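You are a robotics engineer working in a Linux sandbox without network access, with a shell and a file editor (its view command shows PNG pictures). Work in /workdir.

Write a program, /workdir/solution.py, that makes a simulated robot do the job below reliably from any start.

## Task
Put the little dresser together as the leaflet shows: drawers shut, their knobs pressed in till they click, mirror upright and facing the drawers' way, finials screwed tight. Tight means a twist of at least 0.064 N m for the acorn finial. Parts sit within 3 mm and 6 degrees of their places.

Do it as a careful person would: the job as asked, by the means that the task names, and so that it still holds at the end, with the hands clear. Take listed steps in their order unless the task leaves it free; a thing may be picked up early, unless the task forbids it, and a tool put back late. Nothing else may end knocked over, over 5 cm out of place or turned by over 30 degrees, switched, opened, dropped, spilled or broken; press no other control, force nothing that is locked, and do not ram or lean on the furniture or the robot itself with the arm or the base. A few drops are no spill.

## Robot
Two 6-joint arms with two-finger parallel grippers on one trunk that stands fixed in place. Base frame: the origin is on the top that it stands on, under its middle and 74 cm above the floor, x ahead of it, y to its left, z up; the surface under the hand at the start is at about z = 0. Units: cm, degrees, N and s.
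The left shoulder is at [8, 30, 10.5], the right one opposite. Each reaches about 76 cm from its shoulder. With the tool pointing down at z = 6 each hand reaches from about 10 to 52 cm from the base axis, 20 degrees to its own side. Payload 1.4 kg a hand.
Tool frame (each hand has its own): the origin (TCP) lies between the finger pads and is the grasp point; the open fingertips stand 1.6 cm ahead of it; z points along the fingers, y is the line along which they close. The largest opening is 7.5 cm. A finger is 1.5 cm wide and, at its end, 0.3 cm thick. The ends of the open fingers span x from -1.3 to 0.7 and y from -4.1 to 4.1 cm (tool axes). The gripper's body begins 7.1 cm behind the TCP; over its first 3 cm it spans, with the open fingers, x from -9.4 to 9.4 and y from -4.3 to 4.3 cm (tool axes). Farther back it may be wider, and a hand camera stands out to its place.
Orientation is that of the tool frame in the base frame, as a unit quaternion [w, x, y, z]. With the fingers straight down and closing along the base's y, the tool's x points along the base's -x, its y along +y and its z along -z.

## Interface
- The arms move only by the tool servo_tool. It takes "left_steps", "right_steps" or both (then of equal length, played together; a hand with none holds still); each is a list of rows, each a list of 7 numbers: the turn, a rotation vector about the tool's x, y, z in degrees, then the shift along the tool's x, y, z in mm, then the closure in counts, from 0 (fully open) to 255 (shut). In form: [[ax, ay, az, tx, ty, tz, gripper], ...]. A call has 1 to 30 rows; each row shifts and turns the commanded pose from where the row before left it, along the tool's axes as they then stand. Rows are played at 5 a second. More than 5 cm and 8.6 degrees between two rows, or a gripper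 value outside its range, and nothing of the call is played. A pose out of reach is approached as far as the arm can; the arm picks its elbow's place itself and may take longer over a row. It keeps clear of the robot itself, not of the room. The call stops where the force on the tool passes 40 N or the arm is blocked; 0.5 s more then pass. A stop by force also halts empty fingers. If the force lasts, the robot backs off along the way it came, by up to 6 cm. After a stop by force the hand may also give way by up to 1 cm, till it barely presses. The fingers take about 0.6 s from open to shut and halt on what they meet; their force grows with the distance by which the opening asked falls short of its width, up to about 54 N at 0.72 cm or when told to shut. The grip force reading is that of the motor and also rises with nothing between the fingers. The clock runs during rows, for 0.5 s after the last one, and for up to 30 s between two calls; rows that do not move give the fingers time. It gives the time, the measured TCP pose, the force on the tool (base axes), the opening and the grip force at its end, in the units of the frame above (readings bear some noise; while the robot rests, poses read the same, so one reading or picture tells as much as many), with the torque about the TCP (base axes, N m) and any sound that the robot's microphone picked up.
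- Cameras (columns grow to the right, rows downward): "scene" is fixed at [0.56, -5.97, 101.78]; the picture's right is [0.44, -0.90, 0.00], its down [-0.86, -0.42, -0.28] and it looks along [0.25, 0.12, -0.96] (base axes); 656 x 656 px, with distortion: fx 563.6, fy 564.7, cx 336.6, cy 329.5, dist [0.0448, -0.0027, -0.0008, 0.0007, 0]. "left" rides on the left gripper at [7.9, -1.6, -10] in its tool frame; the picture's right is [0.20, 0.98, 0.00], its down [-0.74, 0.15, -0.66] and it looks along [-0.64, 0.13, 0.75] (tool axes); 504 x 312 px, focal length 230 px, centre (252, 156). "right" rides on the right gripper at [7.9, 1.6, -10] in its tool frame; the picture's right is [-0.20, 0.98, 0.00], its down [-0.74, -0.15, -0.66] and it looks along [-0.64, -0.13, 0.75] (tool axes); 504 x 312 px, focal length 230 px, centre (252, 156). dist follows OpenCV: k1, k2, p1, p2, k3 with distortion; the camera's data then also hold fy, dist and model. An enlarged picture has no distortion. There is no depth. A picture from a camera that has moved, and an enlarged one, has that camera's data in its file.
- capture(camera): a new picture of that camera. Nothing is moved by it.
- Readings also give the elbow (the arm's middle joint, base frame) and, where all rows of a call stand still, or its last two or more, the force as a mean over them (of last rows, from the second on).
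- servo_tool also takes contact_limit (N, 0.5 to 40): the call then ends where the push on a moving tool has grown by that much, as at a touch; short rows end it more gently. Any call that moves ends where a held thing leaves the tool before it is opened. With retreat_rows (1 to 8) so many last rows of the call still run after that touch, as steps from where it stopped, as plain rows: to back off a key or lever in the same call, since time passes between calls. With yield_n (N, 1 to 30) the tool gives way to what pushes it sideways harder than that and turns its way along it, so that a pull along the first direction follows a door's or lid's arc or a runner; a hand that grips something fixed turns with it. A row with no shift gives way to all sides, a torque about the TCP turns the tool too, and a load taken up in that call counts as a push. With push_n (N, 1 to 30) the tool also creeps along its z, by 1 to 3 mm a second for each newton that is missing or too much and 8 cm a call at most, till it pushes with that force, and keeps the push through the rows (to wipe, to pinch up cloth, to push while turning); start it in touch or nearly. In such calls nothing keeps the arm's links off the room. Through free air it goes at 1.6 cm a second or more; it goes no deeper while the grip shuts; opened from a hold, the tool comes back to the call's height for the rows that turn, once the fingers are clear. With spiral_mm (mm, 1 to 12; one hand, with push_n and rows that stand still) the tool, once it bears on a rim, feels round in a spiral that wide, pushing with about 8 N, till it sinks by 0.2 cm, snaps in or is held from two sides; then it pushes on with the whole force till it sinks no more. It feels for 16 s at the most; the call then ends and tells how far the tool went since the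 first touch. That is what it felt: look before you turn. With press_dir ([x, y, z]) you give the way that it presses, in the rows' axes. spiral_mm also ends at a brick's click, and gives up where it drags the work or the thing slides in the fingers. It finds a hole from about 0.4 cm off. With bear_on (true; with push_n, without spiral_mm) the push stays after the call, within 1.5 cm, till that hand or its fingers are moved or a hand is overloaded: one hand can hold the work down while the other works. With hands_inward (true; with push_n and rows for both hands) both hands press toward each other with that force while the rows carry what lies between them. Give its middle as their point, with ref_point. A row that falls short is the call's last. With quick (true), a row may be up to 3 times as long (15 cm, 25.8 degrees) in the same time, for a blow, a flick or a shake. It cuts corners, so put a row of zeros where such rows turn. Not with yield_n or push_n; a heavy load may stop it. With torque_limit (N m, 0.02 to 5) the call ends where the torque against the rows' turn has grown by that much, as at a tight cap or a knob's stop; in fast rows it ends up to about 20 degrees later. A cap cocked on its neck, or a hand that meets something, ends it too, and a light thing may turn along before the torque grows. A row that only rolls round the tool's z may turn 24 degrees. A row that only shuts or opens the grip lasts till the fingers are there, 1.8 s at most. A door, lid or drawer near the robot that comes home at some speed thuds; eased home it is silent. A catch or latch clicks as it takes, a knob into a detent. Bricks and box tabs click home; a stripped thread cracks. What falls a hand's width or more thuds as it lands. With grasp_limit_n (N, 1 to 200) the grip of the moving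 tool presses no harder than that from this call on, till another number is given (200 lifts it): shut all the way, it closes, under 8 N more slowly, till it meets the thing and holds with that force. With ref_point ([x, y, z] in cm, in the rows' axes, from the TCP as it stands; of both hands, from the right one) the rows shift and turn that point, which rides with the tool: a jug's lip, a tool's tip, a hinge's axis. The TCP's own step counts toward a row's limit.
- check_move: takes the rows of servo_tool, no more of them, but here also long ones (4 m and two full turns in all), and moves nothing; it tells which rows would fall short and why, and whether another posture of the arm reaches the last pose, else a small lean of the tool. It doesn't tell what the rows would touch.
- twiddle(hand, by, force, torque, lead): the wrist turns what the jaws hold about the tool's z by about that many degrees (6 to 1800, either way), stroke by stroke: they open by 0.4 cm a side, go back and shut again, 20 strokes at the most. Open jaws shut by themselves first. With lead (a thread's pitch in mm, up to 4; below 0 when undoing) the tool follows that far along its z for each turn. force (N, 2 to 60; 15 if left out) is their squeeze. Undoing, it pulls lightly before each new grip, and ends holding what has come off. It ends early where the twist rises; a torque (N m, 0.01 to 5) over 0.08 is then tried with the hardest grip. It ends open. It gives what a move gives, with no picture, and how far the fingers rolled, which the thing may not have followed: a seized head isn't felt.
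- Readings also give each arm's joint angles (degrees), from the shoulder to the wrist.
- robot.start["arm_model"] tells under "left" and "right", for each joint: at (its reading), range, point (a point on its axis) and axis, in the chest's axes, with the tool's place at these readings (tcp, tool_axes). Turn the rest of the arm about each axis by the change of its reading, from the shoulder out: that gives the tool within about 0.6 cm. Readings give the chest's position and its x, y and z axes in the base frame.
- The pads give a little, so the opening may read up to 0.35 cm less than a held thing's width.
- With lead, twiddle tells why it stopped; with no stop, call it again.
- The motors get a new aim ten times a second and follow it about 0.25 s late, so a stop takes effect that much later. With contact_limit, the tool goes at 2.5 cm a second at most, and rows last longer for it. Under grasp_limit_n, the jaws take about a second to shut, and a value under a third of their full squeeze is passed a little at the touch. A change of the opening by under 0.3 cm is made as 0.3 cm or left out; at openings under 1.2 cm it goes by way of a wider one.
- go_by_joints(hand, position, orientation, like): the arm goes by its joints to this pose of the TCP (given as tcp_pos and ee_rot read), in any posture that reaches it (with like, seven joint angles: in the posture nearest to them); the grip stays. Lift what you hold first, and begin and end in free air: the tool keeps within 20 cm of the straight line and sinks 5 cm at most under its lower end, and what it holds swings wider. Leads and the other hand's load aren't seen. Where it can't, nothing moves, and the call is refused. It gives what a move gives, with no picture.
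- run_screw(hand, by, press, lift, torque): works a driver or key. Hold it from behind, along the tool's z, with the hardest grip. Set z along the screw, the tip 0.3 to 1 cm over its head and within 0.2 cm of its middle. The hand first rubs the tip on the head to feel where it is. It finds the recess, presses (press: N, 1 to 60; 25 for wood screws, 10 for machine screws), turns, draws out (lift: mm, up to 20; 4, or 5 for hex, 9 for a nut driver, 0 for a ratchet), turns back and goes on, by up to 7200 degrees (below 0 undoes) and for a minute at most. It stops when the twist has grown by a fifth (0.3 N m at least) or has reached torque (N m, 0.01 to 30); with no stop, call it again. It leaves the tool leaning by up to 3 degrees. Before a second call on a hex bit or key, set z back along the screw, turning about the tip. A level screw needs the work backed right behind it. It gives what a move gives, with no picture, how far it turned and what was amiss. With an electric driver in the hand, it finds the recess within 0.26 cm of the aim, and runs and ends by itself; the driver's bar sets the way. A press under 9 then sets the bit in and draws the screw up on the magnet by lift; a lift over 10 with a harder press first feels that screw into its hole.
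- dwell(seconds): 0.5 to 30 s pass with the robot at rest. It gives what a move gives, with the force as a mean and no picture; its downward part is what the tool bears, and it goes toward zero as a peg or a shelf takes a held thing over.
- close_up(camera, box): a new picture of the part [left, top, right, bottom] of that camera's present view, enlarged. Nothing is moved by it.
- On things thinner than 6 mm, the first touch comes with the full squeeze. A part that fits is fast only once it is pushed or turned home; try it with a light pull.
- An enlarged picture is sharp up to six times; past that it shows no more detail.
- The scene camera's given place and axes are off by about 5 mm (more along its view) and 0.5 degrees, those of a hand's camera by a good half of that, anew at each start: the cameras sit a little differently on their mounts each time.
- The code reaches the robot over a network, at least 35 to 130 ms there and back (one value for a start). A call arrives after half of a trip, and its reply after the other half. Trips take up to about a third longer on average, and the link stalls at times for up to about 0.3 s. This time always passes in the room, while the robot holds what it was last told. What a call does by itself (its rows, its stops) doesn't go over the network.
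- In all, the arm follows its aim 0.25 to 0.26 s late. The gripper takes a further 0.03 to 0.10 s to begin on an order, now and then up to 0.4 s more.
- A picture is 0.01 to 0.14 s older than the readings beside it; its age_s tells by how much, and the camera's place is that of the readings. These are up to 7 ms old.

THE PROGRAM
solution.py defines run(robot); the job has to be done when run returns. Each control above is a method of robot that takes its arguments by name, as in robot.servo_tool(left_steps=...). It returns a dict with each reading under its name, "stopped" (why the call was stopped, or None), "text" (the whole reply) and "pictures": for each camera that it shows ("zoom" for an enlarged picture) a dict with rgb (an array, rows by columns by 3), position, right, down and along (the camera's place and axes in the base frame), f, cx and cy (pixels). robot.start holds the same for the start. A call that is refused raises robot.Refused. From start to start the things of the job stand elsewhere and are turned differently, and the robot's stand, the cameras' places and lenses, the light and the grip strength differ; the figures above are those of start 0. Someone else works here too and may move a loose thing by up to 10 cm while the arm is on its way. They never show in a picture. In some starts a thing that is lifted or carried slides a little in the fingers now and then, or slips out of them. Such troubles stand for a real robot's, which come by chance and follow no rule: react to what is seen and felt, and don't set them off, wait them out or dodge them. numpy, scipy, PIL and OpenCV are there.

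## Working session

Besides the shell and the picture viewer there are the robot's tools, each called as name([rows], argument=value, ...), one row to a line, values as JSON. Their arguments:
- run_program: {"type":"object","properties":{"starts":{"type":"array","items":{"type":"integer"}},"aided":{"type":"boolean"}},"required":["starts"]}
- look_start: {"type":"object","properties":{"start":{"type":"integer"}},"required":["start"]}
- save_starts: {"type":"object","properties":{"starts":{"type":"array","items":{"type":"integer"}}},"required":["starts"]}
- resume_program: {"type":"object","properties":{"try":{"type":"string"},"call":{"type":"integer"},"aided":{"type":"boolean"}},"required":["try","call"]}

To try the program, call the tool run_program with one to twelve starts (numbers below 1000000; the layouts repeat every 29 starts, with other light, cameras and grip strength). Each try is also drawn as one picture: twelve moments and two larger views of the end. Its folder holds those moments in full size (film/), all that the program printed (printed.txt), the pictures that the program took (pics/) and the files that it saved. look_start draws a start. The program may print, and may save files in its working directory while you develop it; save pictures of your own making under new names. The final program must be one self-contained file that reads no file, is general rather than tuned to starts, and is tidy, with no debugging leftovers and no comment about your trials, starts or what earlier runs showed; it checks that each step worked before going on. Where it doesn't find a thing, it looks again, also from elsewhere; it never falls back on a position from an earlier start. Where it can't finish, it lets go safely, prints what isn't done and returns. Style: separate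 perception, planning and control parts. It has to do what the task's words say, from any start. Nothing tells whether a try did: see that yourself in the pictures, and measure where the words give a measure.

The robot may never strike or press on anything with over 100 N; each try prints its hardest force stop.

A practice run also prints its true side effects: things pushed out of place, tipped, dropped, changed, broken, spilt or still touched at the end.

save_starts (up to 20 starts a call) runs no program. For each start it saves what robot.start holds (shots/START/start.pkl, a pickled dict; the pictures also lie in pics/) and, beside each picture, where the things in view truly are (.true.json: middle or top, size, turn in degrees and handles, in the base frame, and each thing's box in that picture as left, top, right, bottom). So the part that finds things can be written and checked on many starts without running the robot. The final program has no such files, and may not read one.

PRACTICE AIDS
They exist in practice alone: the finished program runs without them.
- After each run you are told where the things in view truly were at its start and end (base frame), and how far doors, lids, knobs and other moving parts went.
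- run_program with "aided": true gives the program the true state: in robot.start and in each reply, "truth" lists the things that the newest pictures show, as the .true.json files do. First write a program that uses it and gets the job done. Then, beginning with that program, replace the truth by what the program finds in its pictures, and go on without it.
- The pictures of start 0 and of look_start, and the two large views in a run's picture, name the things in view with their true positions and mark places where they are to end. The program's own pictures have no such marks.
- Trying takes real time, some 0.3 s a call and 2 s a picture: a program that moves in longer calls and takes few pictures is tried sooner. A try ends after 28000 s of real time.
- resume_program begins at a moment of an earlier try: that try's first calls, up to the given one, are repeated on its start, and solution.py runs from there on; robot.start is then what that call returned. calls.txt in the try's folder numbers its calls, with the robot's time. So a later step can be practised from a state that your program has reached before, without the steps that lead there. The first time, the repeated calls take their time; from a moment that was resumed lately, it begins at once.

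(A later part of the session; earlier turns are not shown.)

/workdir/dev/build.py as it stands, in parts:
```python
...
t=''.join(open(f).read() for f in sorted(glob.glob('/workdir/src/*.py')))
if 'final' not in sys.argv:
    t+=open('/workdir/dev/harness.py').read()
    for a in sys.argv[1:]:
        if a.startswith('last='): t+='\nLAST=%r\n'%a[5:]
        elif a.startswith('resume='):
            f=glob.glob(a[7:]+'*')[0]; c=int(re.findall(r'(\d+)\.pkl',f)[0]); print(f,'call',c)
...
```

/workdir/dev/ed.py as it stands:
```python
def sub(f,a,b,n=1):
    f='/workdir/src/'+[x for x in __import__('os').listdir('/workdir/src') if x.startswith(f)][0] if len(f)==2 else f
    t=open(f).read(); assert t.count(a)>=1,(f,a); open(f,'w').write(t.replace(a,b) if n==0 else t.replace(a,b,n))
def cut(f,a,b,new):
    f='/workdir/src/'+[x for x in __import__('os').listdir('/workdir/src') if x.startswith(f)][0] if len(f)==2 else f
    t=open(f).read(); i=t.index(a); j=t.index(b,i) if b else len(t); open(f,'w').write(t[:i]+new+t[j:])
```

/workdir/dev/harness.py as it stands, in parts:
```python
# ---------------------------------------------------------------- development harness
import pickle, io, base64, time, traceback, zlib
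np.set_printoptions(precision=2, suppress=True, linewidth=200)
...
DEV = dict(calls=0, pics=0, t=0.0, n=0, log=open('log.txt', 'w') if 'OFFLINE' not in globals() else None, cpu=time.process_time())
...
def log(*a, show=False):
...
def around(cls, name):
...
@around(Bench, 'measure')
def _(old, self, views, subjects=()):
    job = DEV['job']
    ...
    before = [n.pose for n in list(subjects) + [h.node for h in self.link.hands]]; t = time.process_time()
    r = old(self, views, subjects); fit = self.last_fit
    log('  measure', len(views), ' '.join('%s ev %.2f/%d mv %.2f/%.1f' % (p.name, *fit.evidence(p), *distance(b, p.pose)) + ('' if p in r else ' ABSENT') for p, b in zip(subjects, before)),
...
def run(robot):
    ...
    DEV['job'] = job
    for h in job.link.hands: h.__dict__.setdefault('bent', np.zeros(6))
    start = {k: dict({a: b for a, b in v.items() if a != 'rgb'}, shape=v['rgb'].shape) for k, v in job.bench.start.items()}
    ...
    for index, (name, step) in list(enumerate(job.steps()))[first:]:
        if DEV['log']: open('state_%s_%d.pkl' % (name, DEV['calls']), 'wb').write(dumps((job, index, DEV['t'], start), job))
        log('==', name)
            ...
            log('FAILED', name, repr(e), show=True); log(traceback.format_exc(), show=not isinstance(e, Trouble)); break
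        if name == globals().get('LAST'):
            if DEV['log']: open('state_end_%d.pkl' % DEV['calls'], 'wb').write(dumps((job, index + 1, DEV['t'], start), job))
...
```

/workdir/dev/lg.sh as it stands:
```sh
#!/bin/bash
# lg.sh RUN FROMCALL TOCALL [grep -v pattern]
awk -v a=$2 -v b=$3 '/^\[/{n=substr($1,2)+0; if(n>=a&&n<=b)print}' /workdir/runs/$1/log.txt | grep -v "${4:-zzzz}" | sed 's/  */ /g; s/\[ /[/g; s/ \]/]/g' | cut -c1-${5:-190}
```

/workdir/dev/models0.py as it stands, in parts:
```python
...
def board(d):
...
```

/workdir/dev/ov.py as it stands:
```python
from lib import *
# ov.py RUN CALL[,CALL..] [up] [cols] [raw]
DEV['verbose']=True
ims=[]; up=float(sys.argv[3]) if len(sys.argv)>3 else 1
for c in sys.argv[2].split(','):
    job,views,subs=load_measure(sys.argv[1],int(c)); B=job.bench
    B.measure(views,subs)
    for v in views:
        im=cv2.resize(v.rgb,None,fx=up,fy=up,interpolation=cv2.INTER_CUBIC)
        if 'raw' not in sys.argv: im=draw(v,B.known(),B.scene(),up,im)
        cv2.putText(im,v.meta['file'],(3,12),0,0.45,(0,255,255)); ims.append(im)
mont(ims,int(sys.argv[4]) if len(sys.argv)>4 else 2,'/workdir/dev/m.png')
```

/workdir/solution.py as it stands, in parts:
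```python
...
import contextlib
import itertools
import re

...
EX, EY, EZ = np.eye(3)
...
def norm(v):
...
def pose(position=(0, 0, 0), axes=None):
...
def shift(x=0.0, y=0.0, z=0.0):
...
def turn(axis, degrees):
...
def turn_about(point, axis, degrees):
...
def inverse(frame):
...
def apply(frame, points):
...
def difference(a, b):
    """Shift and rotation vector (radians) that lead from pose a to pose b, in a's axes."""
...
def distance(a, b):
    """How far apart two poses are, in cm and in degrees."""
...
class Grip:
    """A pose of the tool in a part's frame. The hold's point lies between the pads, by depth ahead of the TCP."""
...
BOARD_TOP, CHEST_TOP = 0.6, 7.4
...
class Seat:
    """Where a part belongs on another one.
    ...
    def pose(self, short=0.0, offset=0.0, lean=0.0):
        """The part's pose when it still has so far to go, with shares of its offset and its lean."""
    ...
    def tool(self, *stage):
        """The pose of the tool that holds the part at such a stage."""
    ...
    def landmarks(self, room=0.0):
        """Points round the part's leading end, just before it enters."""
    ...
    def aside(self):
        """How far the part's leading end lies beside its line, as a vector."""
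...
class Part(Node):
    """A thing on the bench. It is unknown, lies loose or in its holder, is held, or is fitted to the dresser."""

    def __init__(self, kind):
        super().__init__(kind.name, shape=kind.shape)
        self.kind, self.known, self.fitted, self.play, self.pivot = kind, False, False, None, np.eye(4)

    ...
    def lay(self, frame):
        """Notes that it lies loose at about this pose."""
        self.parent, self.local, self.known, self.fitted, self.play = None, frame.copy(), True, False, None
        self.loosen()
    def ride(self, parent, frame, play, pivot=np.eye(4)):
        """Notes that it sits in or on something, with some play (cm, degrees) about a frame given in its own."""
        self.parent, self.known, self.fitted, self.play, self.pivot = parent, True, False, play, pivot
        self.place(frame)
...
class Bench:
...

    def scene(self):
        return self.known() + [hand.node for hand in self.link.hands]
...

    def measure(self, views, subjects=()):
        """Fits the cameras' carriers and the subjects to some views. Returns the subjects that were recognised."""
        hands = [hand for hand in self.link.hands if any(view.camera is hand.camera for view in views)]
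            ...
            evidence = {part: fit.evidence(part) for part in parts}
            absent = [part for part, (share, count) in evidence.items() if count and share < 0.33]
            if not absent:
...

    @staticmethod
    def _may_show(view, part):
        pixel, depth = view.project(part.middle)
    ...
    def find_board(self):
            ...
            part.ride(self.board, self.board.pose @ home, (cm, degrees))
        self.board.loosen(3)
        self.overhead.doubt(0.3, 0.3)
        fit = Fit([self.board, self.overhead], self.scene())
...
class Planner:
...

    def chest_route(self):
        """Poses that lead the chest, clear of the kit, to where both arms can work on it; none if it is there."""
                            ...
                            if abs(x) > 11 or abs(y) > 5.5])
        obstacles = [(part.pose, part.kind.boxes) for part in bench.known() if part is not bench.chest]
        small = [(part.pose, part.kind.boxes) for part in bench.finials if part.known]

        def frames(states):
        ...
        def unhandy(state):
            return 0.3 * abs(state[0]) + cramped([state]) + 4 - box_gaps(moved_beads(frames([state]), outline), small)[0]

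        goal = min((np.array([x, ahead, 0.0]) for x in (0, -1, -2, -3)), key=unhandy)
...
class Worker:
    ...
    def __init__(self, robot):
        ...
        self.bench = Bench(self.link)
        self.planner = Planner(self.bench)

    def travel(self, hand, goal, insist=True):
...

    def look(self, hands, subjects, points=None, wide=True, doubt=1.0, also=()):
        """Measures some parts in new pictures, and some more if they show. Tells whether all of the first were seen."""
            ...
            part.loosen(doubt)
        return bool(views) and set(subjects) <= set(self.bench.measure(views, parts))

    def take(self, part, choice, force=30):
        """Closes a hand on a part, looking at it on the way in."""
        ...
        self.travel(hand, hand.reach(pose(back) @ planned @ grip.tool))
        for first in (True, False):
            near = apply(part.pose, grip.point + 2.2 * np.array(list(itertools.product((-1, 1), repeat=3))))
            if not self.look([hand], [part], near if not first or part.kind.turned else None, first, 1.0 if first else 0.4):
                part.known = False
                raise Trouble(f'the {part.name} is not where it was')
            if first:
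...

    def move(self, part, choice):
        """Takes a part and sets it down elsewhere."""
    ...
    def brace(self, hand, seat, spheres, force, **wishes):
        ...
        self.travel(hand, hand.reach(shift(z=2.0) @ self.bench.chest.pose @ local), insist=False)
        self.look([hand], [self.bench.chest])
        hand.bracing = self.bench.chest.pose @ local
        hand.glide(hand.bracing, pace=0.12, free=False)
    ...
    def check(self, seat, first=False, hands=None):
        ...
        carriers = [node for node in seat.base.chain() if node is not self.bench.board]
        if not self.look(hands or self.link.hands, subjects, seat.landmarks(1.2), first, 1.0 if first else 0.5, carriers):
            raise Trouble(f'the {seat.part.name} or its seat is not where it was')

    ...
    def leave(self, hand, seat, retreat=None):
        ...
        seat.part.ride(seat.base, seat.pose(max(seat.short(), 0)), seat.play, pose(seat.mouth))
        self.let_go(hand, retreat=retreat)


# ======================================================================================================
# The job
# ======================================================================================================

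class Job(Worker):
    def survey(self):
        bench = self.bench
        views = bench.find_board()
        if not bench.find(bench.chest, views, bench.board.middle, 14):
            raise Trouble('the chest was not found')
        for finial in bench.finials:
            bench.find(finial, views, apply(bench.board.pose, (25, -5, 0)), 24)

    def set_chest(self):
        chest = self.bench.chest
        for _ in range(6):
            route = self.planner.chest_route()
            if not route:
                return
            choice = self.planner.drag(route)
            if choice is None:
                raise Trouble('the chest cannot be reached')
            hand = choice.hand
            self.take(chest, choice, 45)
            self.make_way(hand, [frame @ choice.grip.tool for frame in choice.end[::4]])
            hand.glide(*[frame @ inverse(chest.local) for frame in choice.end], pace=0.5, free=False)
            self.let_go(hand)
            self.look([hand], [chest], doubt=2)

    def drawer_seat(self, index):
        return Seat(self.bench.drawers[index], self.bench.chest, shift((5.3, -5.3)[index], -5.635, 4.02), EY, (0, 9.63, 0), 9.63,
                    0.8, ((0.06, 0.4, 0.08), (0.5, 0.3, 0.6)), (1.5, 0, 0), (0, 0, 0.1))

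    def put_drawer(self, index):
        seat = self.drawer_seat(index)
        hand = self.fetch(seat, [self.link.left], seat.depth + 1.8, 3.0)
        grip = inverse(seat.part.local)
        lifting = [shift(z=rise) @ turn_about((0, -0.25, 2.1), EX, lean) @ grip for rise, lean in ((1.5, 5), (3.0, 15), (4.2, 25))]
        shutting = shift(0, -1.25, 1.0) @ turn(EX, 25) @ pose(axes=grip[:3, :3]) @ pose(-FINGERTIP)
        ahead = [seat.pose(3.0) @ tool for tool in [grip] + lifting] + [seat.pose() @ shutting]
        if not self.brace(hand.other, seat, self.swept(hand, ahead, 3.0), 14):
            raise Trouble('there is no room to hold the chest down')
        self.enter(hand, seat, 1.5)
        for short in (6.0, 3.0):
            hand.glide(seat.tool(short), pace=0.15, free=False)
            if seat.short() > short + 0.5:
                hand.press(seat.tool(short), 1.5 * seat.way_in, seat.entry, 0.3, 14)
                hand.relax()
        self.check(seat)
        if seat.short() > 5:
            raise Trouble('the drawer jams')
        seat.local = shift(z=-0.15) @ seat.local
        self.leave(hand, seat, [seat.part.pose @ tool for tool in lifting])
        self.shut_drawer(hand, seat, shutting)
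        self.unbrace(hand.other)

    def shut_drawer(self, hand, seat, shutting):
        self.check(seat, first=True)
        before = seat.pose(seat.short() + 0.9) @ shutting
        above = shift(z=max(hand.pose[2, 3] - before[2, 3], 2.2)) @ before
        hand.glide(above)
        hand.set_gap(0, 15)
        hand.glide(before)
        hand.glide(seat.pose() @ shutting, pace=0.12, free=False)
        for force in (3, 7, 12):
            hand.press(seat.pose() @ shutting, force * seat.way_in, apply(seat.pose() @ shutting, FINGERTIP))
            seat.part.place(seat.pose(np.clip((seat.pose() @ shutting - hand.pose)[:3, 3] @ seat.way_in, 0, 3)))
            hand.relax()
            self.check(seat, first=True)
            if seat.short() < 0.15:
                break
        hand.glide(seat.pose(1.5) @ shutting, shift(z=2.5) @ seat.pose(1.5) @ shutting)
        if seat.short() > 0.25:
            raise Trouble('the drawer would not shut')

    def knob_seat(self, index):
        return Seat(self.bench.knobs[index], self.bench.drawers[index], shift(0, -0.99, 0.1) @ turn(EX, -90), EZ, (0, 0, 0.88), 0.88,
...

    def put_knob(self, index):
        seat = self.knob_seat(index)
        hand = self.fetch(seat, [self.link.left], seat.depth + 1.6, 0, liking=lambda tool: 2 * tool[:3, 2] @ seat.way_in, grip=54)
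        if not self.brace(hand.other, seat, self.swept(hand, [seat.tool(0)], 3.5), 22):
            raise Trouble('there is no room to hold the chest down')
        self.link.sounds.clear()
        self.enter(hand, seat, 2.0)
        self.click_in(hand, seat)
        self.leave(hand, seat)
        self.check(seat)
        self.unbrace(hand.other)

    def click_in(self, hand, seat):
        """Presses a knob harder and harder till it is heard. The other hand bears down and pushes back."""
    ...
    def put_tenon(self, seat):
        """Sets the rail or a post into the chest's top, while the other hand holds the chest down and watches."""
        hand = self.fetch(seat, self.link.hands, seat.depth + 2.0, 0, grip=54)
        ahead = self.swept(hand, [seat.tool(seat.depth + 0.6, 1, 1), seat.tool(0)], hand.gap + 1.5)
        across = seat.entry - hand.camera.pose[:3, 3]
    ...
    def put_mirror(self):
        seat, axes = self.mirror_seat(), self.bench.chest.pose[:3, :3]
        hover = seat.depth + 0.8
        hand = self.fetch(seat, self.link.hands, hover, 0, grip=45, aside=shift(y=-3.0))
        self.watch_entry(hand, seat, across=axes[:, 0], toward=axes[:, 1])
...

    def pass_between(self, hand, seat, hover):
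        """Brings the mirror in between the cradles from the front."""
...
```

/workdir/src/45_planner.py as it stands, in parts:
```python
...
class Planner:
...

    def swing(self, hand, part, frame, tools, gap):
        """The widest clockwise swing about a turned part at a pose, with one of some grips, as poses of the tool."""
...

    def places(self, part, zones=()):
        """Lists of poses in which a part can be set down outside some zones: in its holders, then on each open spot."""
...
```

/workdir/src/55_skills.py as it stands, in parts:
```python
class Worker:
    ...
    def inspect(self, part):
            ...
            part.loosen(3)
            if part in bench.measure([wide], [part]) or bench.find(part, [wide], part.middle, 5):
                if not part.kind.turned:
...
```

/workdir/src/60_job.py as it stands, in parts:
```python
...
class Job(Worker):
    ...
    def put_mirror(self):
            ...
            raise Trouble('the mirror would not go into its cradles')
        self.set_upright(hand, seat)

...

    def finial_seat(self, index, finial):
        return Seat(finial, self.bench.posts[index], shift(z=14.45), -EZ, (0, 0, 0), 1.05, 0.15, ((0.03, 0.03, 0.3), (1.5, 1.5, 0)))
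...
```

```bash
cd /workdir/dev; cat > e.py <<'EOF'
from ed import *
# ---- bench
sub('35','''    def measure(self, views, subjects=()):
        """Fits the cameras' carriers and the subjects to some views. Returns the subjects that were recognised."""''',
'''    def measure(self, views, subjects=(), least=0.33):
        """Fits the cameras' carriers and the subjects to some views.

        Returns the subjects that were recognised, by at least some share of their outline."""''')
sub('35','if count and share < 0.33]','if count and share < (least if part in subjects else 0.33)]')
sub('35','''    @staticmethod
    def _may_show(''','''    def missing(self, parts):
        """Those of some parts that new pictures from all cameras should show where they were, but do not."""
        views, missed = self.all_views(), []
        self.measure(views)
        for part in parts:
            part.loosen(1.5)
            fit, pairs = Fit([part], self.scene()), [(view, part) for view in views if self._may_show(view, part)]
            fit.hunt(pairs)
            fit.refine(pairs)
            share, count = fit.evidence()
            fit.undo()
            if count >= 15 and share < 0.42:
                missed.append(part)
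        return missed

    @staticmethod
    def _may_show(''')
sub('35','''        self.board.loosen(3)
''','''        for finial in self.finials:
            finial.place(self.board.pose @ shift(25, -8, BOARD_TOP))
        self.board.loosen(3)
''')
sub('35','''    def scene(self):''','''    def loose(self):
        """The known parts that lie about or in their holders."""
        return [part for part in self.known()[1:] if part.parent in (None, self.board)]

    def scene(self):''')
sub('35','''It is unknown, lies loose or in its holder, is held, or is fitted to the dresser.''','It is unknown, lies loose, or rides with its holder, a hand or the dresser.')
sub('35','self.kind, self.known, self.fitted, self.play, self.pivot = kind, False, False, None, np.eye(4)','self.kind, self.known, self.play, self.pivot = kind, False, None, np.eye(4)')
sub('35','self.parent, self.local, self.known, self.fitted, self.play = None, frame.copy(), True, False, None','self.parent, self.local, self.known, self.play = None, frame.copy(), True, None')
sub('35','self.parent, self.known, self.fitted, self.play, self.pivot = parent, True, False, play, pivot','self.parent, self.known, self.play, self.pivot = parent, True, play, pivot')
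# ---- planner
cut('45','    def swing(','    def places(','''    def go_on(self, hand, ends, liking=None, setting_down=False):
        """The best way for a hand to bring its load through some poses with the grip that it has; or None."""
        grip = copy.copy(hand.load.kind.grips[0])
        grip.tool, grip.width = inverse(hand.load.local), hand.gap + 0.1
        return best_of(self.paired(hand, {grip: (0, None)}, self.endings(hand, hand.load, [grip], ends, setting_down), liking))

    def drop_off(self, hand):
        """Where a hand can set its load down with the grip that it has; or None."""
        for places in self.places(hand.load):
            choice = best_of(filter(None, (self.go_on(hand, [shift(z=3) @ place, place], None, True) for place in places)))
            if choice:
                return choice.end
        return None

    def swing(self, hand, finial, gap):
        """The widest clockwise swing of a hand about a finial, as poses of the tool about the middle of its head."""
        room, head, best = self.room(hand, gap, without=[finial], alone=True), apply(finial.pose, finial.kind.head), []
        for tilt in (45, 52, 60):
            poses = np.array([turn(EZ, -spin) @ Grip(np.zeros(3), EY, -tilt, 1.0, 0, 0).tool for spin in range(0, 360, 5)])
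            joints = hand.kinematics.solve(pose(head) @ poses)
            free = (hand.slack(pose(head) @ poses) > 7) & (np.abs(joints[:, 4]) < 70)
            free[free] = room.clearance(joints[free]) > 0.3
            for start in np.flatnonzero(free & ~np.roll(free, 1)):
                best = max(best, list(np.roll(poses, -start, 0)[:np.argmin(np.roll(free, -start))]), key=len)
        return best

''')
sub('45','''    def chest_route(self):''','''    def work_zones(self, route):
        """The room that the chest sweeps along a route, and that the hands need round it at the end."""
        frames = [self.bench.chest.pose] + route
        return [(frame, np.array([((-12.3, -6.6, -1), (12.3, 6.6, 9))])) for frame in frames[::2]] + [
            (frames[-1], np.array([((-14.5, -17.5, -1), (14.5, 8.5, 9))]))]

    def chest_route(self):''')
sub('45','''        small = [(part.pose, part.kind.boxes) for part in bench.finials if part.known]
''','')
sub('45','''        obstacles = [(part.pose, part.kind.boxes) for part in bench.known() if part is not bench.chest]
''','''        obstacles = [(part.pose, part.kind.boxes) for part in bench.known() if bench.board in part.chain()]
''')
sub('45','''            return 0.3 * abs(state[0]) + cramped([state]) + 4 - box_gaps(moved_beads(frames([state]), outline), small)[0]
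''','''            return 0.3 * abs(state[0]) + cramped([state])
''')
# ---- skills
sub('55','''        self.planner = Planner(self.bench)
''','''        self.planner, self.seat = Planner(self.bench), None
''')
sub('55','wide=True, doubt=1.0, also=()):','wide=True, doubt=1.0, also=(), least=0.33):')
sub('55','set(self.bench.measure(views, parts))','set(self.bench.measure(views, parts, least))')
sub('55','if part in bench.measure([wide], [part]) or','if part in bench.measure([wide], [part], 0.5) or')
cut('55','    def take(','        for first in (True, False):','''    def locate(self, part):
        """Makes sure of where a loose part lies."""
        if not (part.known and self.inspect(part)):
            self.search(part)

    def review(self):
        """Looks whether the loose things are still where they were, and finds those that are not. Returns the ones that moved."""
        places = {part: part.middle for part in self.bench.missing(self.bench.loose())}
        for part in places:
            self.locate(part)
        return [part for part, place in places.items() if norm(part.middle - place) > 1.5]

    def take(self, part, choice, force=30):
        """Closes a hand on a part, looking at it on the way in."""
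        hand, grip = choice.hand, choice.grip
        part.place(choice.start)
        planned = part.pose
        for first in (True, False):
            self.make_way(hand, [planned @ grip.tool])
            hand.set_gap(grip.width + self.planner.SPARE)
            back = self.planner.room(hand).retreat(hand.kinematics.solve(planned @ grip.tool), 3.5)
            self.travel(hand, hand.reach(pose(back) @ planned @ grip.tool))
            postures = np.array([hand.joints, hand.other.joints])
            for moved in self.review() if first else []:
                raise Trouble(f'the {moved.name} has been moved')
            if np.abs(postures - [hand.joints, hand.other.joints]).max() < 1:
                break
            part.place(planned)
''')
sub('55','''            if not self.look([hand], [part], near if not first or part.kind.turned else None, first, 1.0 if first else 0.4):
                part.known = False
                raise''','''            if not self.look([hand], [part], near if not first or part.kind.turned else None, first, 1.0 if first else 0.4, least=0.48):
                self.locate(part)
                raise''')
cut('55','    def move(self','    @staticmethod\n    def swept(','''    def set_down(self, hand, end):
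        part = hand.load
        self.make_way(hand, [end @ inverse(part.local)])
        self.travel(hand, hand.reach(shift(z=2.5) @ end @ inverse(part.local)))
        if not any(self.look([hand], [part], part.corners, doubt=doubt) for doubt in (1, 4)):
            raise Trouble(f'the {part.name} is not in the hand as it should be')
        hand.settle(shift(z=0.5) @ end @ inverse(part.local), tolerance=0.12)
        hand.glide(shift(z=-0.05) @ end @ inverse(part.local), pace=0.08, free=False)
        part.lay(end)
        self.let_go(hand)

    def move(self, part, choice):
        """Takes a part and sets it down elsewhere."""
        if choice is None:
            raise Trouble(f'the {part.name} cannot be brought into reach')
        self.take(part, choice)
        self.lift(choice.hand)
        self.set_down(choice.hand, choice.end)

    def put_away(self, hand):
        """Sets a hand's load down on a free place. Tells whether there is one that suits the grip."""
        end = self.planner.drop_off(hand)
        if end is not None:
            self.set_down(hand, end)
        return end is not None

    def pick_up(self, part, ends, hands, liking, force):
        """Gets a part into a hand, with a grip that suits some poses. If need be, it is first set down elsewhere."""
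        for hand in self.link.hands:
            choice = hand.load is part and hand in hands and self.planner.go_on(hand, ends, liking)
            if choice:
                return choice
            if hand.load and not self.put_away(hand):
                raise Trouble(f'there is no place for the {hand.load.name}')
        for _ in range(3):
            if not part.known or part.parent is None:
                self.locate(part)
            choice = self.planner.choose(part, ends, hands, liking)
            if choice:
                self.take(part, choice, force)
                self.lift(choice.hand)
                return choice
            self.move(part, self.planner.station(part, ends, hands, liking, self.planner.work_zones([])[:1]))
        raise Trouble(f'no grip suits the {part.name}')

    def fetch(self, seat, hands, hover, until, liking=None, force=30, aside=np.eye(4)):
        """Carries a part to its line, hover short of the seat, in a grip that lets it go in as far as until."""
        choice = self.pick_up(seat.part, [seat.pose(hover) @ aside, seat.pose(until)], hands, liking, force)
        hand, self.seat = choice.hand, seat
        seat.local = seat.local @ inverse(seat.pose(until)) @ choice.end
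        if seat.cornered:
            self.planner.pick_corner(hand, seat)
        self.make_way(hand, [seat.tool(short) for short in (hover, until)])
        goal = seat.pose(hover) @ aside @ inverse(seat.part.local)
        if distance(hand.pose, goal)[0] < 3.5 and distance(hand.pose, goal)[1] < 15:
            hand.glide(goal)
        else:
            self.travel(hand, hand.reach(goal))
        return hand

''')
sub('55','''        self.look([hand], [self.bench.chest])
        hand.bracing''','''        if self.bench.chest in self.bench.missing([self.bench.chest]) if not self.look([hand], [self.bench.chest]) else False:
            raise Trouble('the chest is not where it was')
        hand.bracing''')
sub('55','''        if self.bench.chest in self.bench.missing([self.bench.chest]) if not self.look([hand], [self.bench.chest]) else False:
''','''        if not self.look([hand], [self.bench.chest]) and self.bench.missing([self.bench.chest]):
''')
sub('55','''        if not self.look(hands or self.link.hands, subjects, seat.landmarks(1.2), first, 1.0 if first else 0.5, carriers):
''','''        if not any(self.look(hands or self.link.hands, subjects, seat.landmarks(1.2), wide, doubt, carriers)
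                   for wide, doubt in ((first, 1.0 if first else 0.5), (True, 3.0))):
''')
sub('55','''        self.let_go(hand, retreat=retreat)
''','''        self.let_go(hand, retreat=retreat)

    def stroke(self, hand, finial, swing, squeeze):
        """Grips a finial, swings round it, opens and comes back. Returns the torque at the end of the swing, or None if it missed."""
        tools, gap, torque = pose(apply(finial.pose, finial.kind.head)) @ np.array(swing), hand.gap, None
        hand.settle(tools[0], tolerance=0.22, tries=2)
        try:
            hand.set_gap(0, squeeze)
            if hand.gap > 2.0:
                hand.glide(*tools[1:], pace=1.1, free=False)
                torque = np.mean([self.link.call('dwell', seconds=0.5)[hand.side + '_moment'][2] for _ in range(1 + 2 * (squeeze > 10))])
        finally:
            hand.set_gap(round(gap, 1))
        if torque is not None:
            hand.glide(*tools[::-1], pace=1.3)
        return torque

    def ease_off(self):
        """Takes all strain off the hands, and draws them and their loads back from the dresser."""
        for hand in sorted(self.link.hands, key=lambda hand: hand.bracing is not None):
            part, seat = hand.load, self.seat
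            hand.relax()
            self.unbrace(hand)
            if part is self.bench.chest:
                self.let_go(hand)
            elif part and hand.gap < 0.3:
                part.lay(self.bench.resting(part))
                hand.load, part.known = None, False
                self.dropped.append(part)
            elif part and seat and seat.part is part and -1 < seat.short() < seat.depth + 0.3 and norm(seat.aside()) < 1.5:
                self.draw_back(hand, seat)

    def recover(self, afresh):
        """Sees how things stand after trouble. Afresh, what the hands hold is set down to be taken anew."""
        self.ease_off()
        while self.dropped:
            self.search(self.dropped.pop())
        self.review()
        for hand in self.link.hands:
            if afresh and hand.load:
                self.put_away(hand)
''')
sub('55','self.planner, self.seat = Planner(self.bench), None','self.planner, self.seat, self.dropped = Planner(self.bench), None, []')
# ---- job
cut('60','class Job(Worker):','    def drawer_seat','''class Job(Worker):
    """The leaflet's steps. After trouble each is begun again, and goes on from what has been reached."""

    def __init__(self, robot):
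        super().__init__(robot)
        self.shutting = {}

    def survey(self):
        bench = self.bench
        if not bench.board.known:
            views = bench.find_board()
            if bench.find(bench.chest, views, bench.board.middle, 14):
                for finial in bench.finials:
                    bench.find(finial, views, apply(bench.board.pose, (25, -5, 0)), 24)
        if not bench.chest.known:
            self.search(bench.chest)
        for finial in sorted(bench.finials, key=lambda part: not part.known):
            with contextlib.suppress(Trouble):
                self.locate(finial)

    def set_chest(self):
        """Slides the chest to where both arms can work on it, with its front toward the robot."""
        chest = self.bench.chest
        if not chest.known:
            self.search(chest)
        for _ in range(6):
            route = self.planner.chest_route()
            self.clear(self.planner.work_zones(route))
            if not route:
                return
            choice = self.planner.drag(route)
            if choice is None:
                raise Trouble('the chest cannot be reached')
            hand = choice.hand
            self.take(chest, choice, 45)
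            self.make_way(hand, [frame @ choice.grip.tool for frame in choice.end[::4]])
            hand.glide(*[frame @ inverse(chest.local) for frame in choice.end], pace=0.5, free=False)
            self.let_go(hand)
            if not self.look([hand], [chest], doubt=2, least=0.48):
                self.locate(chest)

    def clear(self, zones):
        """Moves the parts that lie about out of some zones, where a hand can get at them."""
        for part in self.bench.loose()[1:]:
            if part.parent is None and box_gaps(moved_beads(part.pose[None], part.kind.beads), zones)[0] < 0.3:
                self.locate(part)
                choice = self.planner.station(part, zones=zones)
                if choice:
                    self.move(part, choice)

''')
cut('60','    def put_drawer','    def knob_seat','''    def put_drawer(self, index):
        seat, hand = self.drawer_seat(index), self.link.left
        if seat.part.parent is seat.base:
            return self.shut_again(seat)
        self.fetch(seat, [hand], seat.depth + 1.8, 3.0)
        grip = inverse(seat.part.local)
        lifting = [shift(z=rise) @ turn_about((0, -0.25, 2.1), EX, lean) @ grip for rise, lean in ((1.5, 5), (3.0, 15), (4.2, 25))]
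        shutting = self.shutting[seat.part] = shift(0, -1.25, 1.0) @ turn(EX, 25) @ pose(axes=grip[:3, :3]) @ pose(-FINGERTIP)
        ahead = [seat.pose(3.0) @ tool for tool in [grip] + lifting] + [seat.pose() @ shutting]
        self.hold_chest(hand.other, seat, self.swept(hand, ahead, 3.0), 14)
        self.enter(hand, seat, 1.5)
        for short in (6.0, 3.0):
            hand.glide(seat.tool(short), pace=0.15, free=False)
            if seat.short() > short + 0.5:
                hand.press(seat.tool(short), 1.5 * seat.way_in, seat.entry, 0.3, 14)
                hand.relax()
        self.check(seat)
        if seat.short() > 5:
            raise Trouble('the drawer jams')
        seat.local = shift(z=-0.15) @ seat.local
        self.leave(hand, seat, [seat.part.pose @ tool for tool in lifting])
        self.check(seat, first=True)
        return self.shut_drawer(hand, seat, shutting)

    def hold_chest(self, *arguments, **wishes):
        if not self.brace(*arguments, **wishes):
            raise Trouble('there is no room to hold the chest down')

    def shut_drawer(self, hand, seat, shutting):
        """Pushes a drawer in with the shut fingers, which have a given pose in its frame."""
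        before = seat.pose(seat.short() + 0.9) @ shutting
        hand.glide(shift(z=max(hand.pose[2, 3] - before[2, 3], 2.2)) @ before)
        hand.set_gap(0, 15)
        hand.glide(before)
        hand.glide(seat.pose() @ shutting, pace=0.12, free=False)
        for force in (3, 7, 12):
            hand.press(seat.pose() @ shutting, force * seat.way_in, apply(seat.pose() @ shutting, FINGERTIP))
            seat.part.place(seat.pose(np.clip((seat.pose() @ shutting - hand.pose)[:3, 3] @ seat.way_in, 0, 3)))
            hand.relax()
            self.check(seat, first=True)
            if seat.short() < 0.15:
                break
        hand.glide(seat.pose(1.5) @ shutting, shift(z=2.5) @ seat.pose(1.5) @ shutting)
        self.unbrace(hand.other)
        if seat.short() > 0.25:
            raise Trouble('the drawer would not shut')

    def shut_again(self, seat):
        """Looks at a drawer in the chest, and shuts it, beside its knob, if it stands open."""
        hand, seat.local = self.link.left, shift(z=-0.15) @ seat.local
        self.rest(hand.other)
        self.watch(hand, apply(seat.part.pose, list(itertools.product((-5, 5), (-3, 0), (-2, 2)))), toward=seat.way_in - EZ)
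        if not any(self.look([hand], [seat.part, seat.base], doubt=doubt) for doubt in (1, 4)):
            raise Trouble('the drawer is not where it was')
        if seat.short() > 0.2:
            shutting = shift(x=-2.8) @ self.shutting[seat.part]
            self.travel(hand, hand.reach(shift(z=4) @ seat.pose(seat.short() + 0.9) @ shutting))
            self.hold_chest(hand.other, seat, self.swept(hand, [seat.pose() @ shutting], 3.0), 14)
            self.shut_drawer(hand, seat, shutting)

    def check_drawers(self):
        for index in (0, 1):
            self.shut_again(self.drawer_seat(index))

''')
cut('60','    def put_knob','        self.link.sounds.clear()','''    def put_knob(self, index):
        seat = self.knob_seat(index)
        if seat.part.parent is seat.base:
            return
        hand = self.fetch(seat, [self.link.left], seat.depth + 1.6, 0, liking=lambda tool: 2 * tool[:3, 2] @ seat.way_in, force=54)
        self.hold_chest(hand.other, seat, self.swept(hand, [seat.tool(0)], 3.5), 22)
''')
sub('60','''        hand = self.fetch(seat, self.link.hands, seat.depth + 2.0, 0, grip=54)
''','''        if seat.part.parent is seat.base:
            return
        hand = self.fetch(seat, self.link.hands, seat.depth + 2.0, 0, force=54)
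''')
sub('60','''        hover = seat.depth + 0.8
        hand = self.fetch(seat, self.link.hands, hover, 0, grip=45,''','''        if seat.part.parent is seat.base:
            return
        hover = seat.depth + 0.8
        hand = self.fetch(seat, self.link.hands, hover, 0, force=45,''')
cut('60','        self.set_upright(hand, seat)','    def pass_between','''        self.leave(hand, seat)
        seat.part.pivot = pose(MIRROR_PINS)
        self.check(seat, first=True)

''')
cut('60','    def finial_seat','','''    def finial_seat(self, index):
        """The seat on a post for the finial that is on it, or else for one that is held or lies nearest."""
        post = self.bench.posts[index]
        finial = min((part for part in self.bench.finials if part.parent is not self.bench.posts[1 - index]),
                     key=lambda part: (part.parent is None, not part.known, norm(part.middle - post.middle)))
        return Seat(finial, post, shift(z=14.45), -EZ, (0, 0, 0), 1.05, 0.22, ((0.03, 0.03, 0.2), (1.5, 1.5, 0)))

    def put_finial(self, index):
        seat = self.finial_seat(index)
        if seat.part.parent is not seat.base:
            hand = self.fetch(seat, self.link.hands, seat.depth + 1.8, 0.6, force=20)
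            self.watch_entry(hand, seat, across=seat.entry - hand.camera.pose[:3, 3])
            self.enter(hand, seat, 1.5)
            hand.press(seat.tool(seat.short() - 0.2), 4 * seat.way_in, seat.entry, 0.1, 10)
            self.leave(hand, seat)
        self.screw_down(self.link.hands[index], seat)

    def screw_down(self, hand, seat):
        """Turns a finial down its stud. Once it is tight, the fingers slip on it at a twist that their squeeze sets."""
        bench, finial, gap = self.bench, seat.part, 3.6
        swing = self.planner.swing(hand, finial, gap)
        if len(swing) < 8:
            raise Trouble('there is no room to turn the finial')
        tools = pose(apply(finial.pose, finial.kind.head)) @ np.array(swing)
        hand.set_gap(gap)
        self.travel(hand, hand.reach(shift(z=3.0) @ tools[0] @ shift(z=-1.0)))
        self.hold_chest(hand.other, seat, self.swept(hand, tools[::3], gap), 16, blind=0.0)
        heights, idle, tight, squeeze = [], [], 0, 18
        for _ in range(1100 // len(swing)):
            if not any(self.look([hand], [finial], seat.landmarks(2.0), wide, doubt, [bench.chest, bench.mirror] + bench.posts)
                       for wide, doubt in ((not heights, 0.6), (True, 2.0))):
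                raise Trouble('the finial is not on its stud')
            heights.append(seat.short())
            running = len(idle) < 3 or 0.14 < heights[-1] < heights[-4] - 0.03
            torque = self.stroke(hand, finial, swing, 8 if running else squeeze)
            if torque is not None and running:
                idle.append(torque)
            elif torque is not None:
                tight = tight + 1 if torque - np.median(idle[-6:]) > TIGHT else 0
                squeeze = min(squeeze + (heights[-1] < 0.2), 40)
            if tight == 2:
                break
        hand.glide(shift(z=3.0) @ hand.pose @ shift(z=-1.0), pace=0.4)
        self.unbrace(hand.other)
        if tight < 2 or heights[-1] > 0.25:
            raise Trouble('the finial would not screw down')

    def mirror_lean(self):
        return np.degrees(difference(self.bench.chest.pose, self.bench.mirror.pose)[3])

    def set_upright(self):
        """Stands the hung mirror upright. It tends to roll backward on its pins, so they are set against the rear cheeks."""
        seat, lean = self.mirror_seat(), 1.5
        mirror, axes = seat.part, seat.base.pose[:3, :3]
        if mirror.parent is seat.base:
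            self.watch(self.link.left, mirror.corners[::8], across=axes[:, 1], toward=axes[:, 1])
            self.check(seat, first=True)
            choice = self.planner.choose(mirror, [seat.pose()], self.link.hands)
            if choice is None:
                raise Trouble('the mirror cannot be reached')
            self.watch(choice.hand.other, seat.landmarks(), across=axes[:, 0], toward=axes[:, 1],
                       spheres=self.swept(choice.hand, [seat.pose() @ choice.grip.tool], 4.6))
            self.take(mirror, choice, 20)
        hand = next(hand for hand in self.link.hands if hand.load is mirror)
        for tries_left in range(5, -1, -1):
            held, play, pivot = mirror.local, mirror.play, mirror.pivot
            aim = seat.pose() @ shift(y=0.55) @ turn_about(MIRROR_PINS, EX, lean) @ inverse(held)
            hand.relax()
            hand.glide(shift(z=0.3) @ hand.pose, shift(z=0.3) @ aim, pace=0.08, free=False)
            hand.glide(shift(z=-0.15) @ aim, pace=0.05, free=False)
            hand.relax()
            hand.load = None
            mirror.ride(seat.base, seat.pose(), seat.play, pose(MIRROR_PINS))
            for gap in (1.7, 2.3, 3.2, 4.6):
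                hand.set_gap(gap)
            self.check(seat, first=True)
            hand.glide(mirror.pose @ inverse(held))
            self.link.call('dwell', seconds=15)
            self.check(seat, first=True)
            if abs(self.mirror_lean()) < 3.2 or not tries_left:
                break
            lean = float(np.clip(lean - 0.5 * self.mirror_lean(), -2, 10))
            hand.set_gap(0, 20)
            mirror.ride(hand.node, mirror.pose, play, pivot)
            hand.load = mirror
        hand.glide(pose(self.planner.room(hand).retreat(hand.posture, 2.5)) @ hand.pose, pace=0.3)
        if abs(self.mirror_lean()) > 5:
            raise Trouble('the mirror will not stay upright')

    def clear_hands(self):
        for hand in self.link.hands:
            self.rest(hand)

    def steps(self):
        def both(name, action):
            return [(f'{name} {index + 1}', functools.partial(action, index)) for index in (0, 1)]

        return [('survey', self.survey), ('chest', self.set_chest), *both('drawer', self.put_drawer), *both('knob', self.put_knob),
                ('rail', lambda: self.put_tenon(self.rail_seat())), *both('post', lambda index: self.put_tenon(self.post_seat(index))),
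                ('mirror', self.put_mirror), *both('finial', self.put_finial), ('drawers shut', self.check_drawers),
                ('mirror upright', self.set_upright), ('hands clear', self.clear_hands)]

    def attempt(self, name, step):
        """Does a step. After trouble it sees how things stand, and tries again."""
        for count in range(5):
            try:
                if count:
                    self.recover(afresh=count > 1)
                    self.regain_chest()
                return step()
            except SETBACKS as trouble:
                print(f'{name}: {trouble}')
        raise Trouble(f'{name} failed')

    def regain_chest(self):
        """Sets the chest back if it has been moved, as long as it can be taken by its sockets."""
        bench = self.bench
        if bench.board.known and not any(post.parent is bench.chest for post in bench.posts) and len(self.planner.chest_route()) > 6:
            if all(not hand.load or self.put_away(hand) for hand in self.link.hands):
                self.set_chest()

    def give_up(self):
        """Sets down what the hands hold, and takes them clear."""
        for action in (self.ease_off, *(functools.partial(self.unload, hand) for hand in self.link.hands), self.clear_hands):
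            with contextlib.suppress(*SETBACKS):
                action()

    def unload(self, hand):
        if hand.load and not self.put_away(hand):
            part = hand.load
            spot = next(places[0] for places in itertools.islice(self.planner.places(part), 1, None) if places)
            level = apply(spot, part.shape.middle) - part.middle
            self.set_down(hand, shift(*level[:2], BOARD_TOP - part.corners[:, 2].min()) @ part.pose)


def run(robot):
    job = Job(robot)
    steps = job.steps()
    for index, (name, step) in enumerate(steps):
        try:
            job.attempt(name, step)
        except Trouble:
            job.give_up()
            print('Not done:', ', '.join(name for name, _ in steps[index:]))
            return
    print('The dresser is assembled.')
''')
sub('60','''class Job(Worker):''','''TIGHT = 0.1  # N m: the twist to be felt on a finial, with a margin over the 0.064 asked for
SETBACKS = (Trouble, ArithmeticError, LookupError, TypeError, ValueError, StopIteration)


class Job(Worker):''')
sub('00','import itertools\n','import functools\nimport itertools\n')
# ---- harness
H='/workdir/dev/harness.py'
sub(H,"def _(old, self, views, subjects=()):","def _(old, self, views, subjects=(), *a):")
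sub(H,"r = old(self, views, subjects); fit","r = old(self, views, subjects, *a); fit")
sub(H,"% (name, DEV['calls'])","% (name.replace(' ', ''), DEV['calls'])")
sub(H,"if name == globals().get('LAST'):","if name.replace(' ', '') == globals().get('LAST'):")
sub(H,"    for h in job.link.hands: h.__dict__.setdefault('bent', np.zeros(6))","    job.__dict__.setdefault('dropped', []); job.__dict__.setdefault('shutting', {}); job.__dict__.setdefault('seat', None)\n    if globals().get('FIRST'): first = [n.replace(' ', '') for n, _ in job.steps()].index(FIRST)")
open(H,'a').write('''
def print(*a, _print=print):
    s = ' '.join(str(x) for x in a)
    if sys.exc_info()[1] is not None and not s.startswith('['):
        tb = traceback.extract_tb(sys.exc_info()[2])
        log('TROUBLE', s, '<', ' '.join(f.name for f in tb if f.name not in ('_', '<lambda>', 'attempt')))
        if not isinstance(sys.exc_info()[1], Trouble): log(traceback.format_exc())
        s = '[%d] %s' % (DEV['calls'], s[:110])
    _print(s)

@around(Bench, 'missing')
def _(old, self, parts):
    shares, ev = [], Fit.evidence
    def spy(fit, node=None):
        r = ev(fit, node)
        if len(fit.free) == 1 and fit.free[0] in parts and node is None: shares.append('%s %.2f/%d' % (fit.free[0].name[:3], *r))
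        return r
    Fit.evidence = spy; t = time.process_time()
    try: r = old(self, parts)
    finally: Fit.evidence = ev
    log(' review', ' '.join(shares), 'MISSING' if r else '', [p.name for p in r], 'cpu %.1f' % (time.process_time() - t)); return r

@around(Worker, 'stroke')
def _(old, self, hand, finial, swing, squeeze):
    r = old(self, hand, finial, swing, squeeze); log(' stroke', len(swing), squeeze, r and round(r, 3), 'short %.2f' % (finial.local[2, 3] - 14.45)); return r

@around(Job, 'mirror_lean')
def _(old, self):
    r = old(self); log(' lean %.1f' % r, [(t['centre'], t['tilt']) for t in DEV.get('truth') or [] if 'arched' in t['name']]); return r
''')
sub(H,'import pickle, io,','import sys, pickle, io,')
sub('/workdir/dev/build.py',"        elif a.startswith('resume='):","        elif a.startswith('first='): t+='\\nFIRST=%r\\n'%a[6:]\n        elif a.startswith('resume='):")
EOF
python3 e.py; cd ..; cat > dev/skip.py <<'EOF'
_steps=Job.steps
Job.steps=lambda self:[(n,(lambda:None) if n.startswith(('drawer','knob')) else s) for n,s in _steps(self)]
EOF
grep -n "fitted" src/*.py; python3 dev/build.py first=finial1 resume=runs/041_start17/state_end dev/skip.py; python3 -m pyflakes solution.py 2>&1 | head
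```

```text
runs/041_start17/state_end_747.pkl call 747
python3.13: No module named pyflakes
```

```bash
cd /workdir; python3 dev/build.py first=mirrorupright resume=runs/041_start17/state_end dev/skip.py
```

```text
runs/041_start17/state_end_747.pkl call 747
```

resume_program(try="041_start17", call=747, aided=true)

```text
start 17: the program ran to its end; ended at 1475 s after 42 calls; force stops 0; side effects: none; picture: runs/042_start17/film.png
truly, at the start (base frame, cm): little teal chest middle [27.0, 1.1, 4.9], turned -18.0 degrees; little drawer middle [23.7, 19.3, 2.8], turned -91.0 degrees; little drawer middle [37.2, 19.1, 2.8], turned -91.0 degrees; scalloped rail middle [27.7, -24.8, 2.4], turned -91.0 degrees; mirror post middle [20.8, -19.2, 8.4], turned -91.0 degrees; arched mirror middle [35.7, -24.9, 7.8], turned -91.0 degrees; brass drawer knob middle [23.2, 30.3, 2.4], turned -91.0 degrees; brass drawer knob middle [31.2, 30.2, 2.4], turned -91.0 degrees; acorn finial middle [12.6, -21.1, 1.2], turned 139.0 degrees; acorn finial middle [29.4, -13.1, 1.8], turned -109.0 degrees; dresser leaflet middle [57.6, -18.3, 13.3], turned -90.0 degrees; yellow t-shirt middle [58.9, 15.6, 3.5], its own corners (two of the hem, then the upper outer ends) [[61.3, 9.6, 0.1], [56.6, 14.7, 0.1], [60.0, 26.2, 0.1], [62.8, 18.0, 0.1]], the middle of its top edge [61.0, 17.2, 7.7], 17% lying open; dresser project board middle [30.5, -1.3, 1.4], turned -91.0 degrees
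truly, at the end (base frame, cm): little teal chest middle [34.6, -1.6, 4.9], turned -94.0 degrees; little drawer middle [23.7, 19.3, 2.8], turned -91.0 degrees; little drawer middle [37.2, 19.1, 2.8], turned -91.0 degrees; scalloped rail middle [36.6, -1.7, 8.9], turned -93.0 degrees; mirror post middle [37.2, 6.6, 15.0], turned -93.0 degrees; mirror post middle [36.2, -10.0, 15.0], turned 86.0 degrees; arched mirror middle [36.7, -1.8, 18.6], turned -94.0 degrees; brass drawer knob middle [23.2, 30.3, 2.4], turned -91.0 degrees; brass drawer knob middle [31.2, 30.2, 2.4], turned -91.0 degrees; acorn finial middle [36.1, -10.5, 23.4], turned 111.0 degrees; dresser project board middle [30.5, -1.3, 1.4], turned -91.0 degrees; dresser leaflet middle [57.6, -18.3, 13.3], turned -90.0 degrees; yellow t-shirt middle [58.9, 15.6, 3.5], its own corners (two of the hem, then the upper outer ends) [[61.3, 9.6, 0.1], [56.6, 14.7, 0.1], [60.0, 26.2, 0.1], [62.8, 18.0, 0.1]], the middle of its top edge [61.0, 17.2, 7.7], 17% lying open
[789 1475s] end pics 18 cpu 6 wall 112
```

```bash
cd /workdir; dev/lg.sh 042_start17 747 1000 'measure\|gap' 170 | head -70
```

```text
[747 1394s] == mirror upright
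[749 1398s] glide left want [-0. -1.02 -3.79 4.81 0. 0.] left [-0.05 0.13 -0.45 0.37 -0.02 0.03] err [0.02 -0.08 0.13]
[751 1408s] travel left to [33.96 10.65 21.47] q [-20. 7. -9. -18. -27. 14.] left [0.13 -0.63 0.62 -0.74 -0.32 0.22] cpu 0.3
[755 1408s] check mirror in 2.81 tip 2.81 aside [0.06 -0.03 0.] turn [-10.3 -0. 0.2]
[756 1414s] travel left to [27.31 1.07 23.96] q [-61. -24. 30. -68. 26. 47.] left [-0.33 0.82 -0.31 0.07 0.61 -0.67] cpu 0.1
[756 1414s] take mirror right z [-0.04 0.87 -0.49] x [-0.18 -0.49 -0.85] depth 0.3 score 6.50
[758 1421s] travel right to [37.83 -4.19 28.88] q [22. 17. -30. -17. 55. 43.] left [-0.33 -0.31 1.62 -1.59 1.48 -0.67] cpu 0.2
[762 1421s] review che 0.86/379 dra 0.81/351 dra 0.88/450 kno 0.73/117 kno 0.70/67 [] cpu 0.6
[764 1424s] glide right want [1.17 -2.29 7.77 -7.38 0.81 -2.08] left [0.14 -0.71 -0.56 0.99 0.28 0.75] err [-0.46 -0.06 0.68]
[766 1427s] glide right want [2.47 -2.62 8.41 -8.75 -1.15 -2.46] left [0.13 0.17 -0.12 -0.26 -0.64 0.09] err [0.2 0.05 -0.12]
[767 1428s] glide right want [0.13 0.17 -0.12 -0.26 -0.64 0.09] left [-0.19 0.05 0.2 0. 0.32 0.14] err [0.02 -0.07 -0.1]
[770 1437s] glide right want [2.38 -7.38 8.62 -8.77 -5.57 1.74] left [0.21 -0.25 -0.12 -0.6 -0.48 -0.03] err [0.12 0.11 0.3]
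[771 1439s] glide right want [0.21 -0.5 1.21 -1.68 -0.48 -0.03] left [0.09 0.49 -0.52 0.08 -0.26 -0.07] err [0.19 0.11 -0.06]
[780 1445s] check mirror in 2.78 tip 2.77 aside [0.04 -0.02 0.] turn [-2.1 -0. -0.]
[781 1447s] glide right want [-0.36 2. -2.9 2.89 1.31 -1.52] left [0.07 0.27 0.23 -0.16 -0. -0.37] err [0. 0.07 -0.29]
[786 1463s] check mirror in 2.77 tip 2.76 aside [0.06 -0. -0.] turn [-2.8 -0. -0.1]
[786 1463s] lean -2.8 [([36.7, -1.8, 18.6], 5)]
[787 1466s] glide right want [-3.23 -0.69 -2.72 6.35 2.08 3.84] left [-0.19 -0.14 -0.55 0.63 0.16 0.07] err [-0.06 -0.14 0.33]
[787 1466s] lean -2.8 [([36.7, -1.8, 18.6], 5)]
[787 1466s] == hands clear
[788 1469s] travel left to [27.97 30.02 19.43] q [0. -28. 22. -24. 0. 0.] left [0.19 -0.32 0.11 0.86 -0.25 0.12] cpu 0.0
[789 1475s] travel right to [27.44 -29.69 19.17] q [0. -28. 22. -24. 0. 0.] left [-0.6 1. -1.14 0.81 -0.16 0.34] cpu 0.1
[789 1475s] end pics 18 cpu 6 wall 112
```

```bash
cd /workdir; dev/lg.sh 042_start17 755 790 'glide\|gap\|travel\|check' 230 | grep measure; ls runs/042_start17 | head -60 | tr '\n' ' '; ls runs/042_start17/pics | tail; cd dev; python3 ov.py 042_start17 786 1 2 >/dev/null
```

```text
[755 1408s] measure 4 mirror ev 0.60/1280 mv 0.49/4.0 post ev 0.74/525 mv 0.27/1.6 post ev 0.71/522 mv 0.27/0.5 chest ev 0.82/138 mv 0.08/1.7 hands 0.13/0.2 0.09/0.1 cpu 0.9
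[762 1421s] measure 4 hands 0.08/0.1 0.00/0.0 cpu 0.1
[763 1421s] measure 1 mirror ev 0.64/195 mv 0.05/0.6 hands 0.00/0.0 0.20/0.3 cpu 0.1
[765 1424s] measure 1 mirror ev 0.56/147 mv 0.04/0.4 hands 0.00/0.0 0.10/0.2 cpu 0.1
[780 1445s] measure 4 mirror ev 0.58/1009 mv 0.27/2.1 post ev 0.80/464 mv 0.12/1.2 post ev 0.80/203 mv 0.12/0.9 chest ev 0.87/124 mv 0.04/0.1 hands 0.04/0.1 0.04/0.1 cpu 0.8
[786 1463s] measure 4 mirror ev 0.55/1021 mv 0.07/0.9 post ev 0.80/530 mv 0.07/1.3 post ev 0.83/178 mv 0.03/0.5 chest ev 0.86/119 mv 0.02/0.3 hands 0.01/0.1 0.12/0.3 cpu 0.8
calls.txt film film.png log.txt m0755.pkl m0762.pkl m0763.pkl m0765.pkl m0780.pkl m0786.pkl p752_left.png p753_right.png p754_zoom.png p755_zoom.png p759_left.png p760_right.png p761_zoom.png p762_zoom.png p763_right.png p765_zoom.png p777_left.png p778_right.png p779_zoom.png p780_zoom.png p783_left.png p784_right.png p785_zoom.png p786_zoom.png pics printed.txt solution.py state_handsclear_787.pkl state_mirrorupright_747.pkl 850_zoom.json
850_zoom.png
854_left.json
854_left.png
855_right.json
855_right.png
856_zoom.json
856_zoom.png
857_zoom.json
857_zoom.png
```

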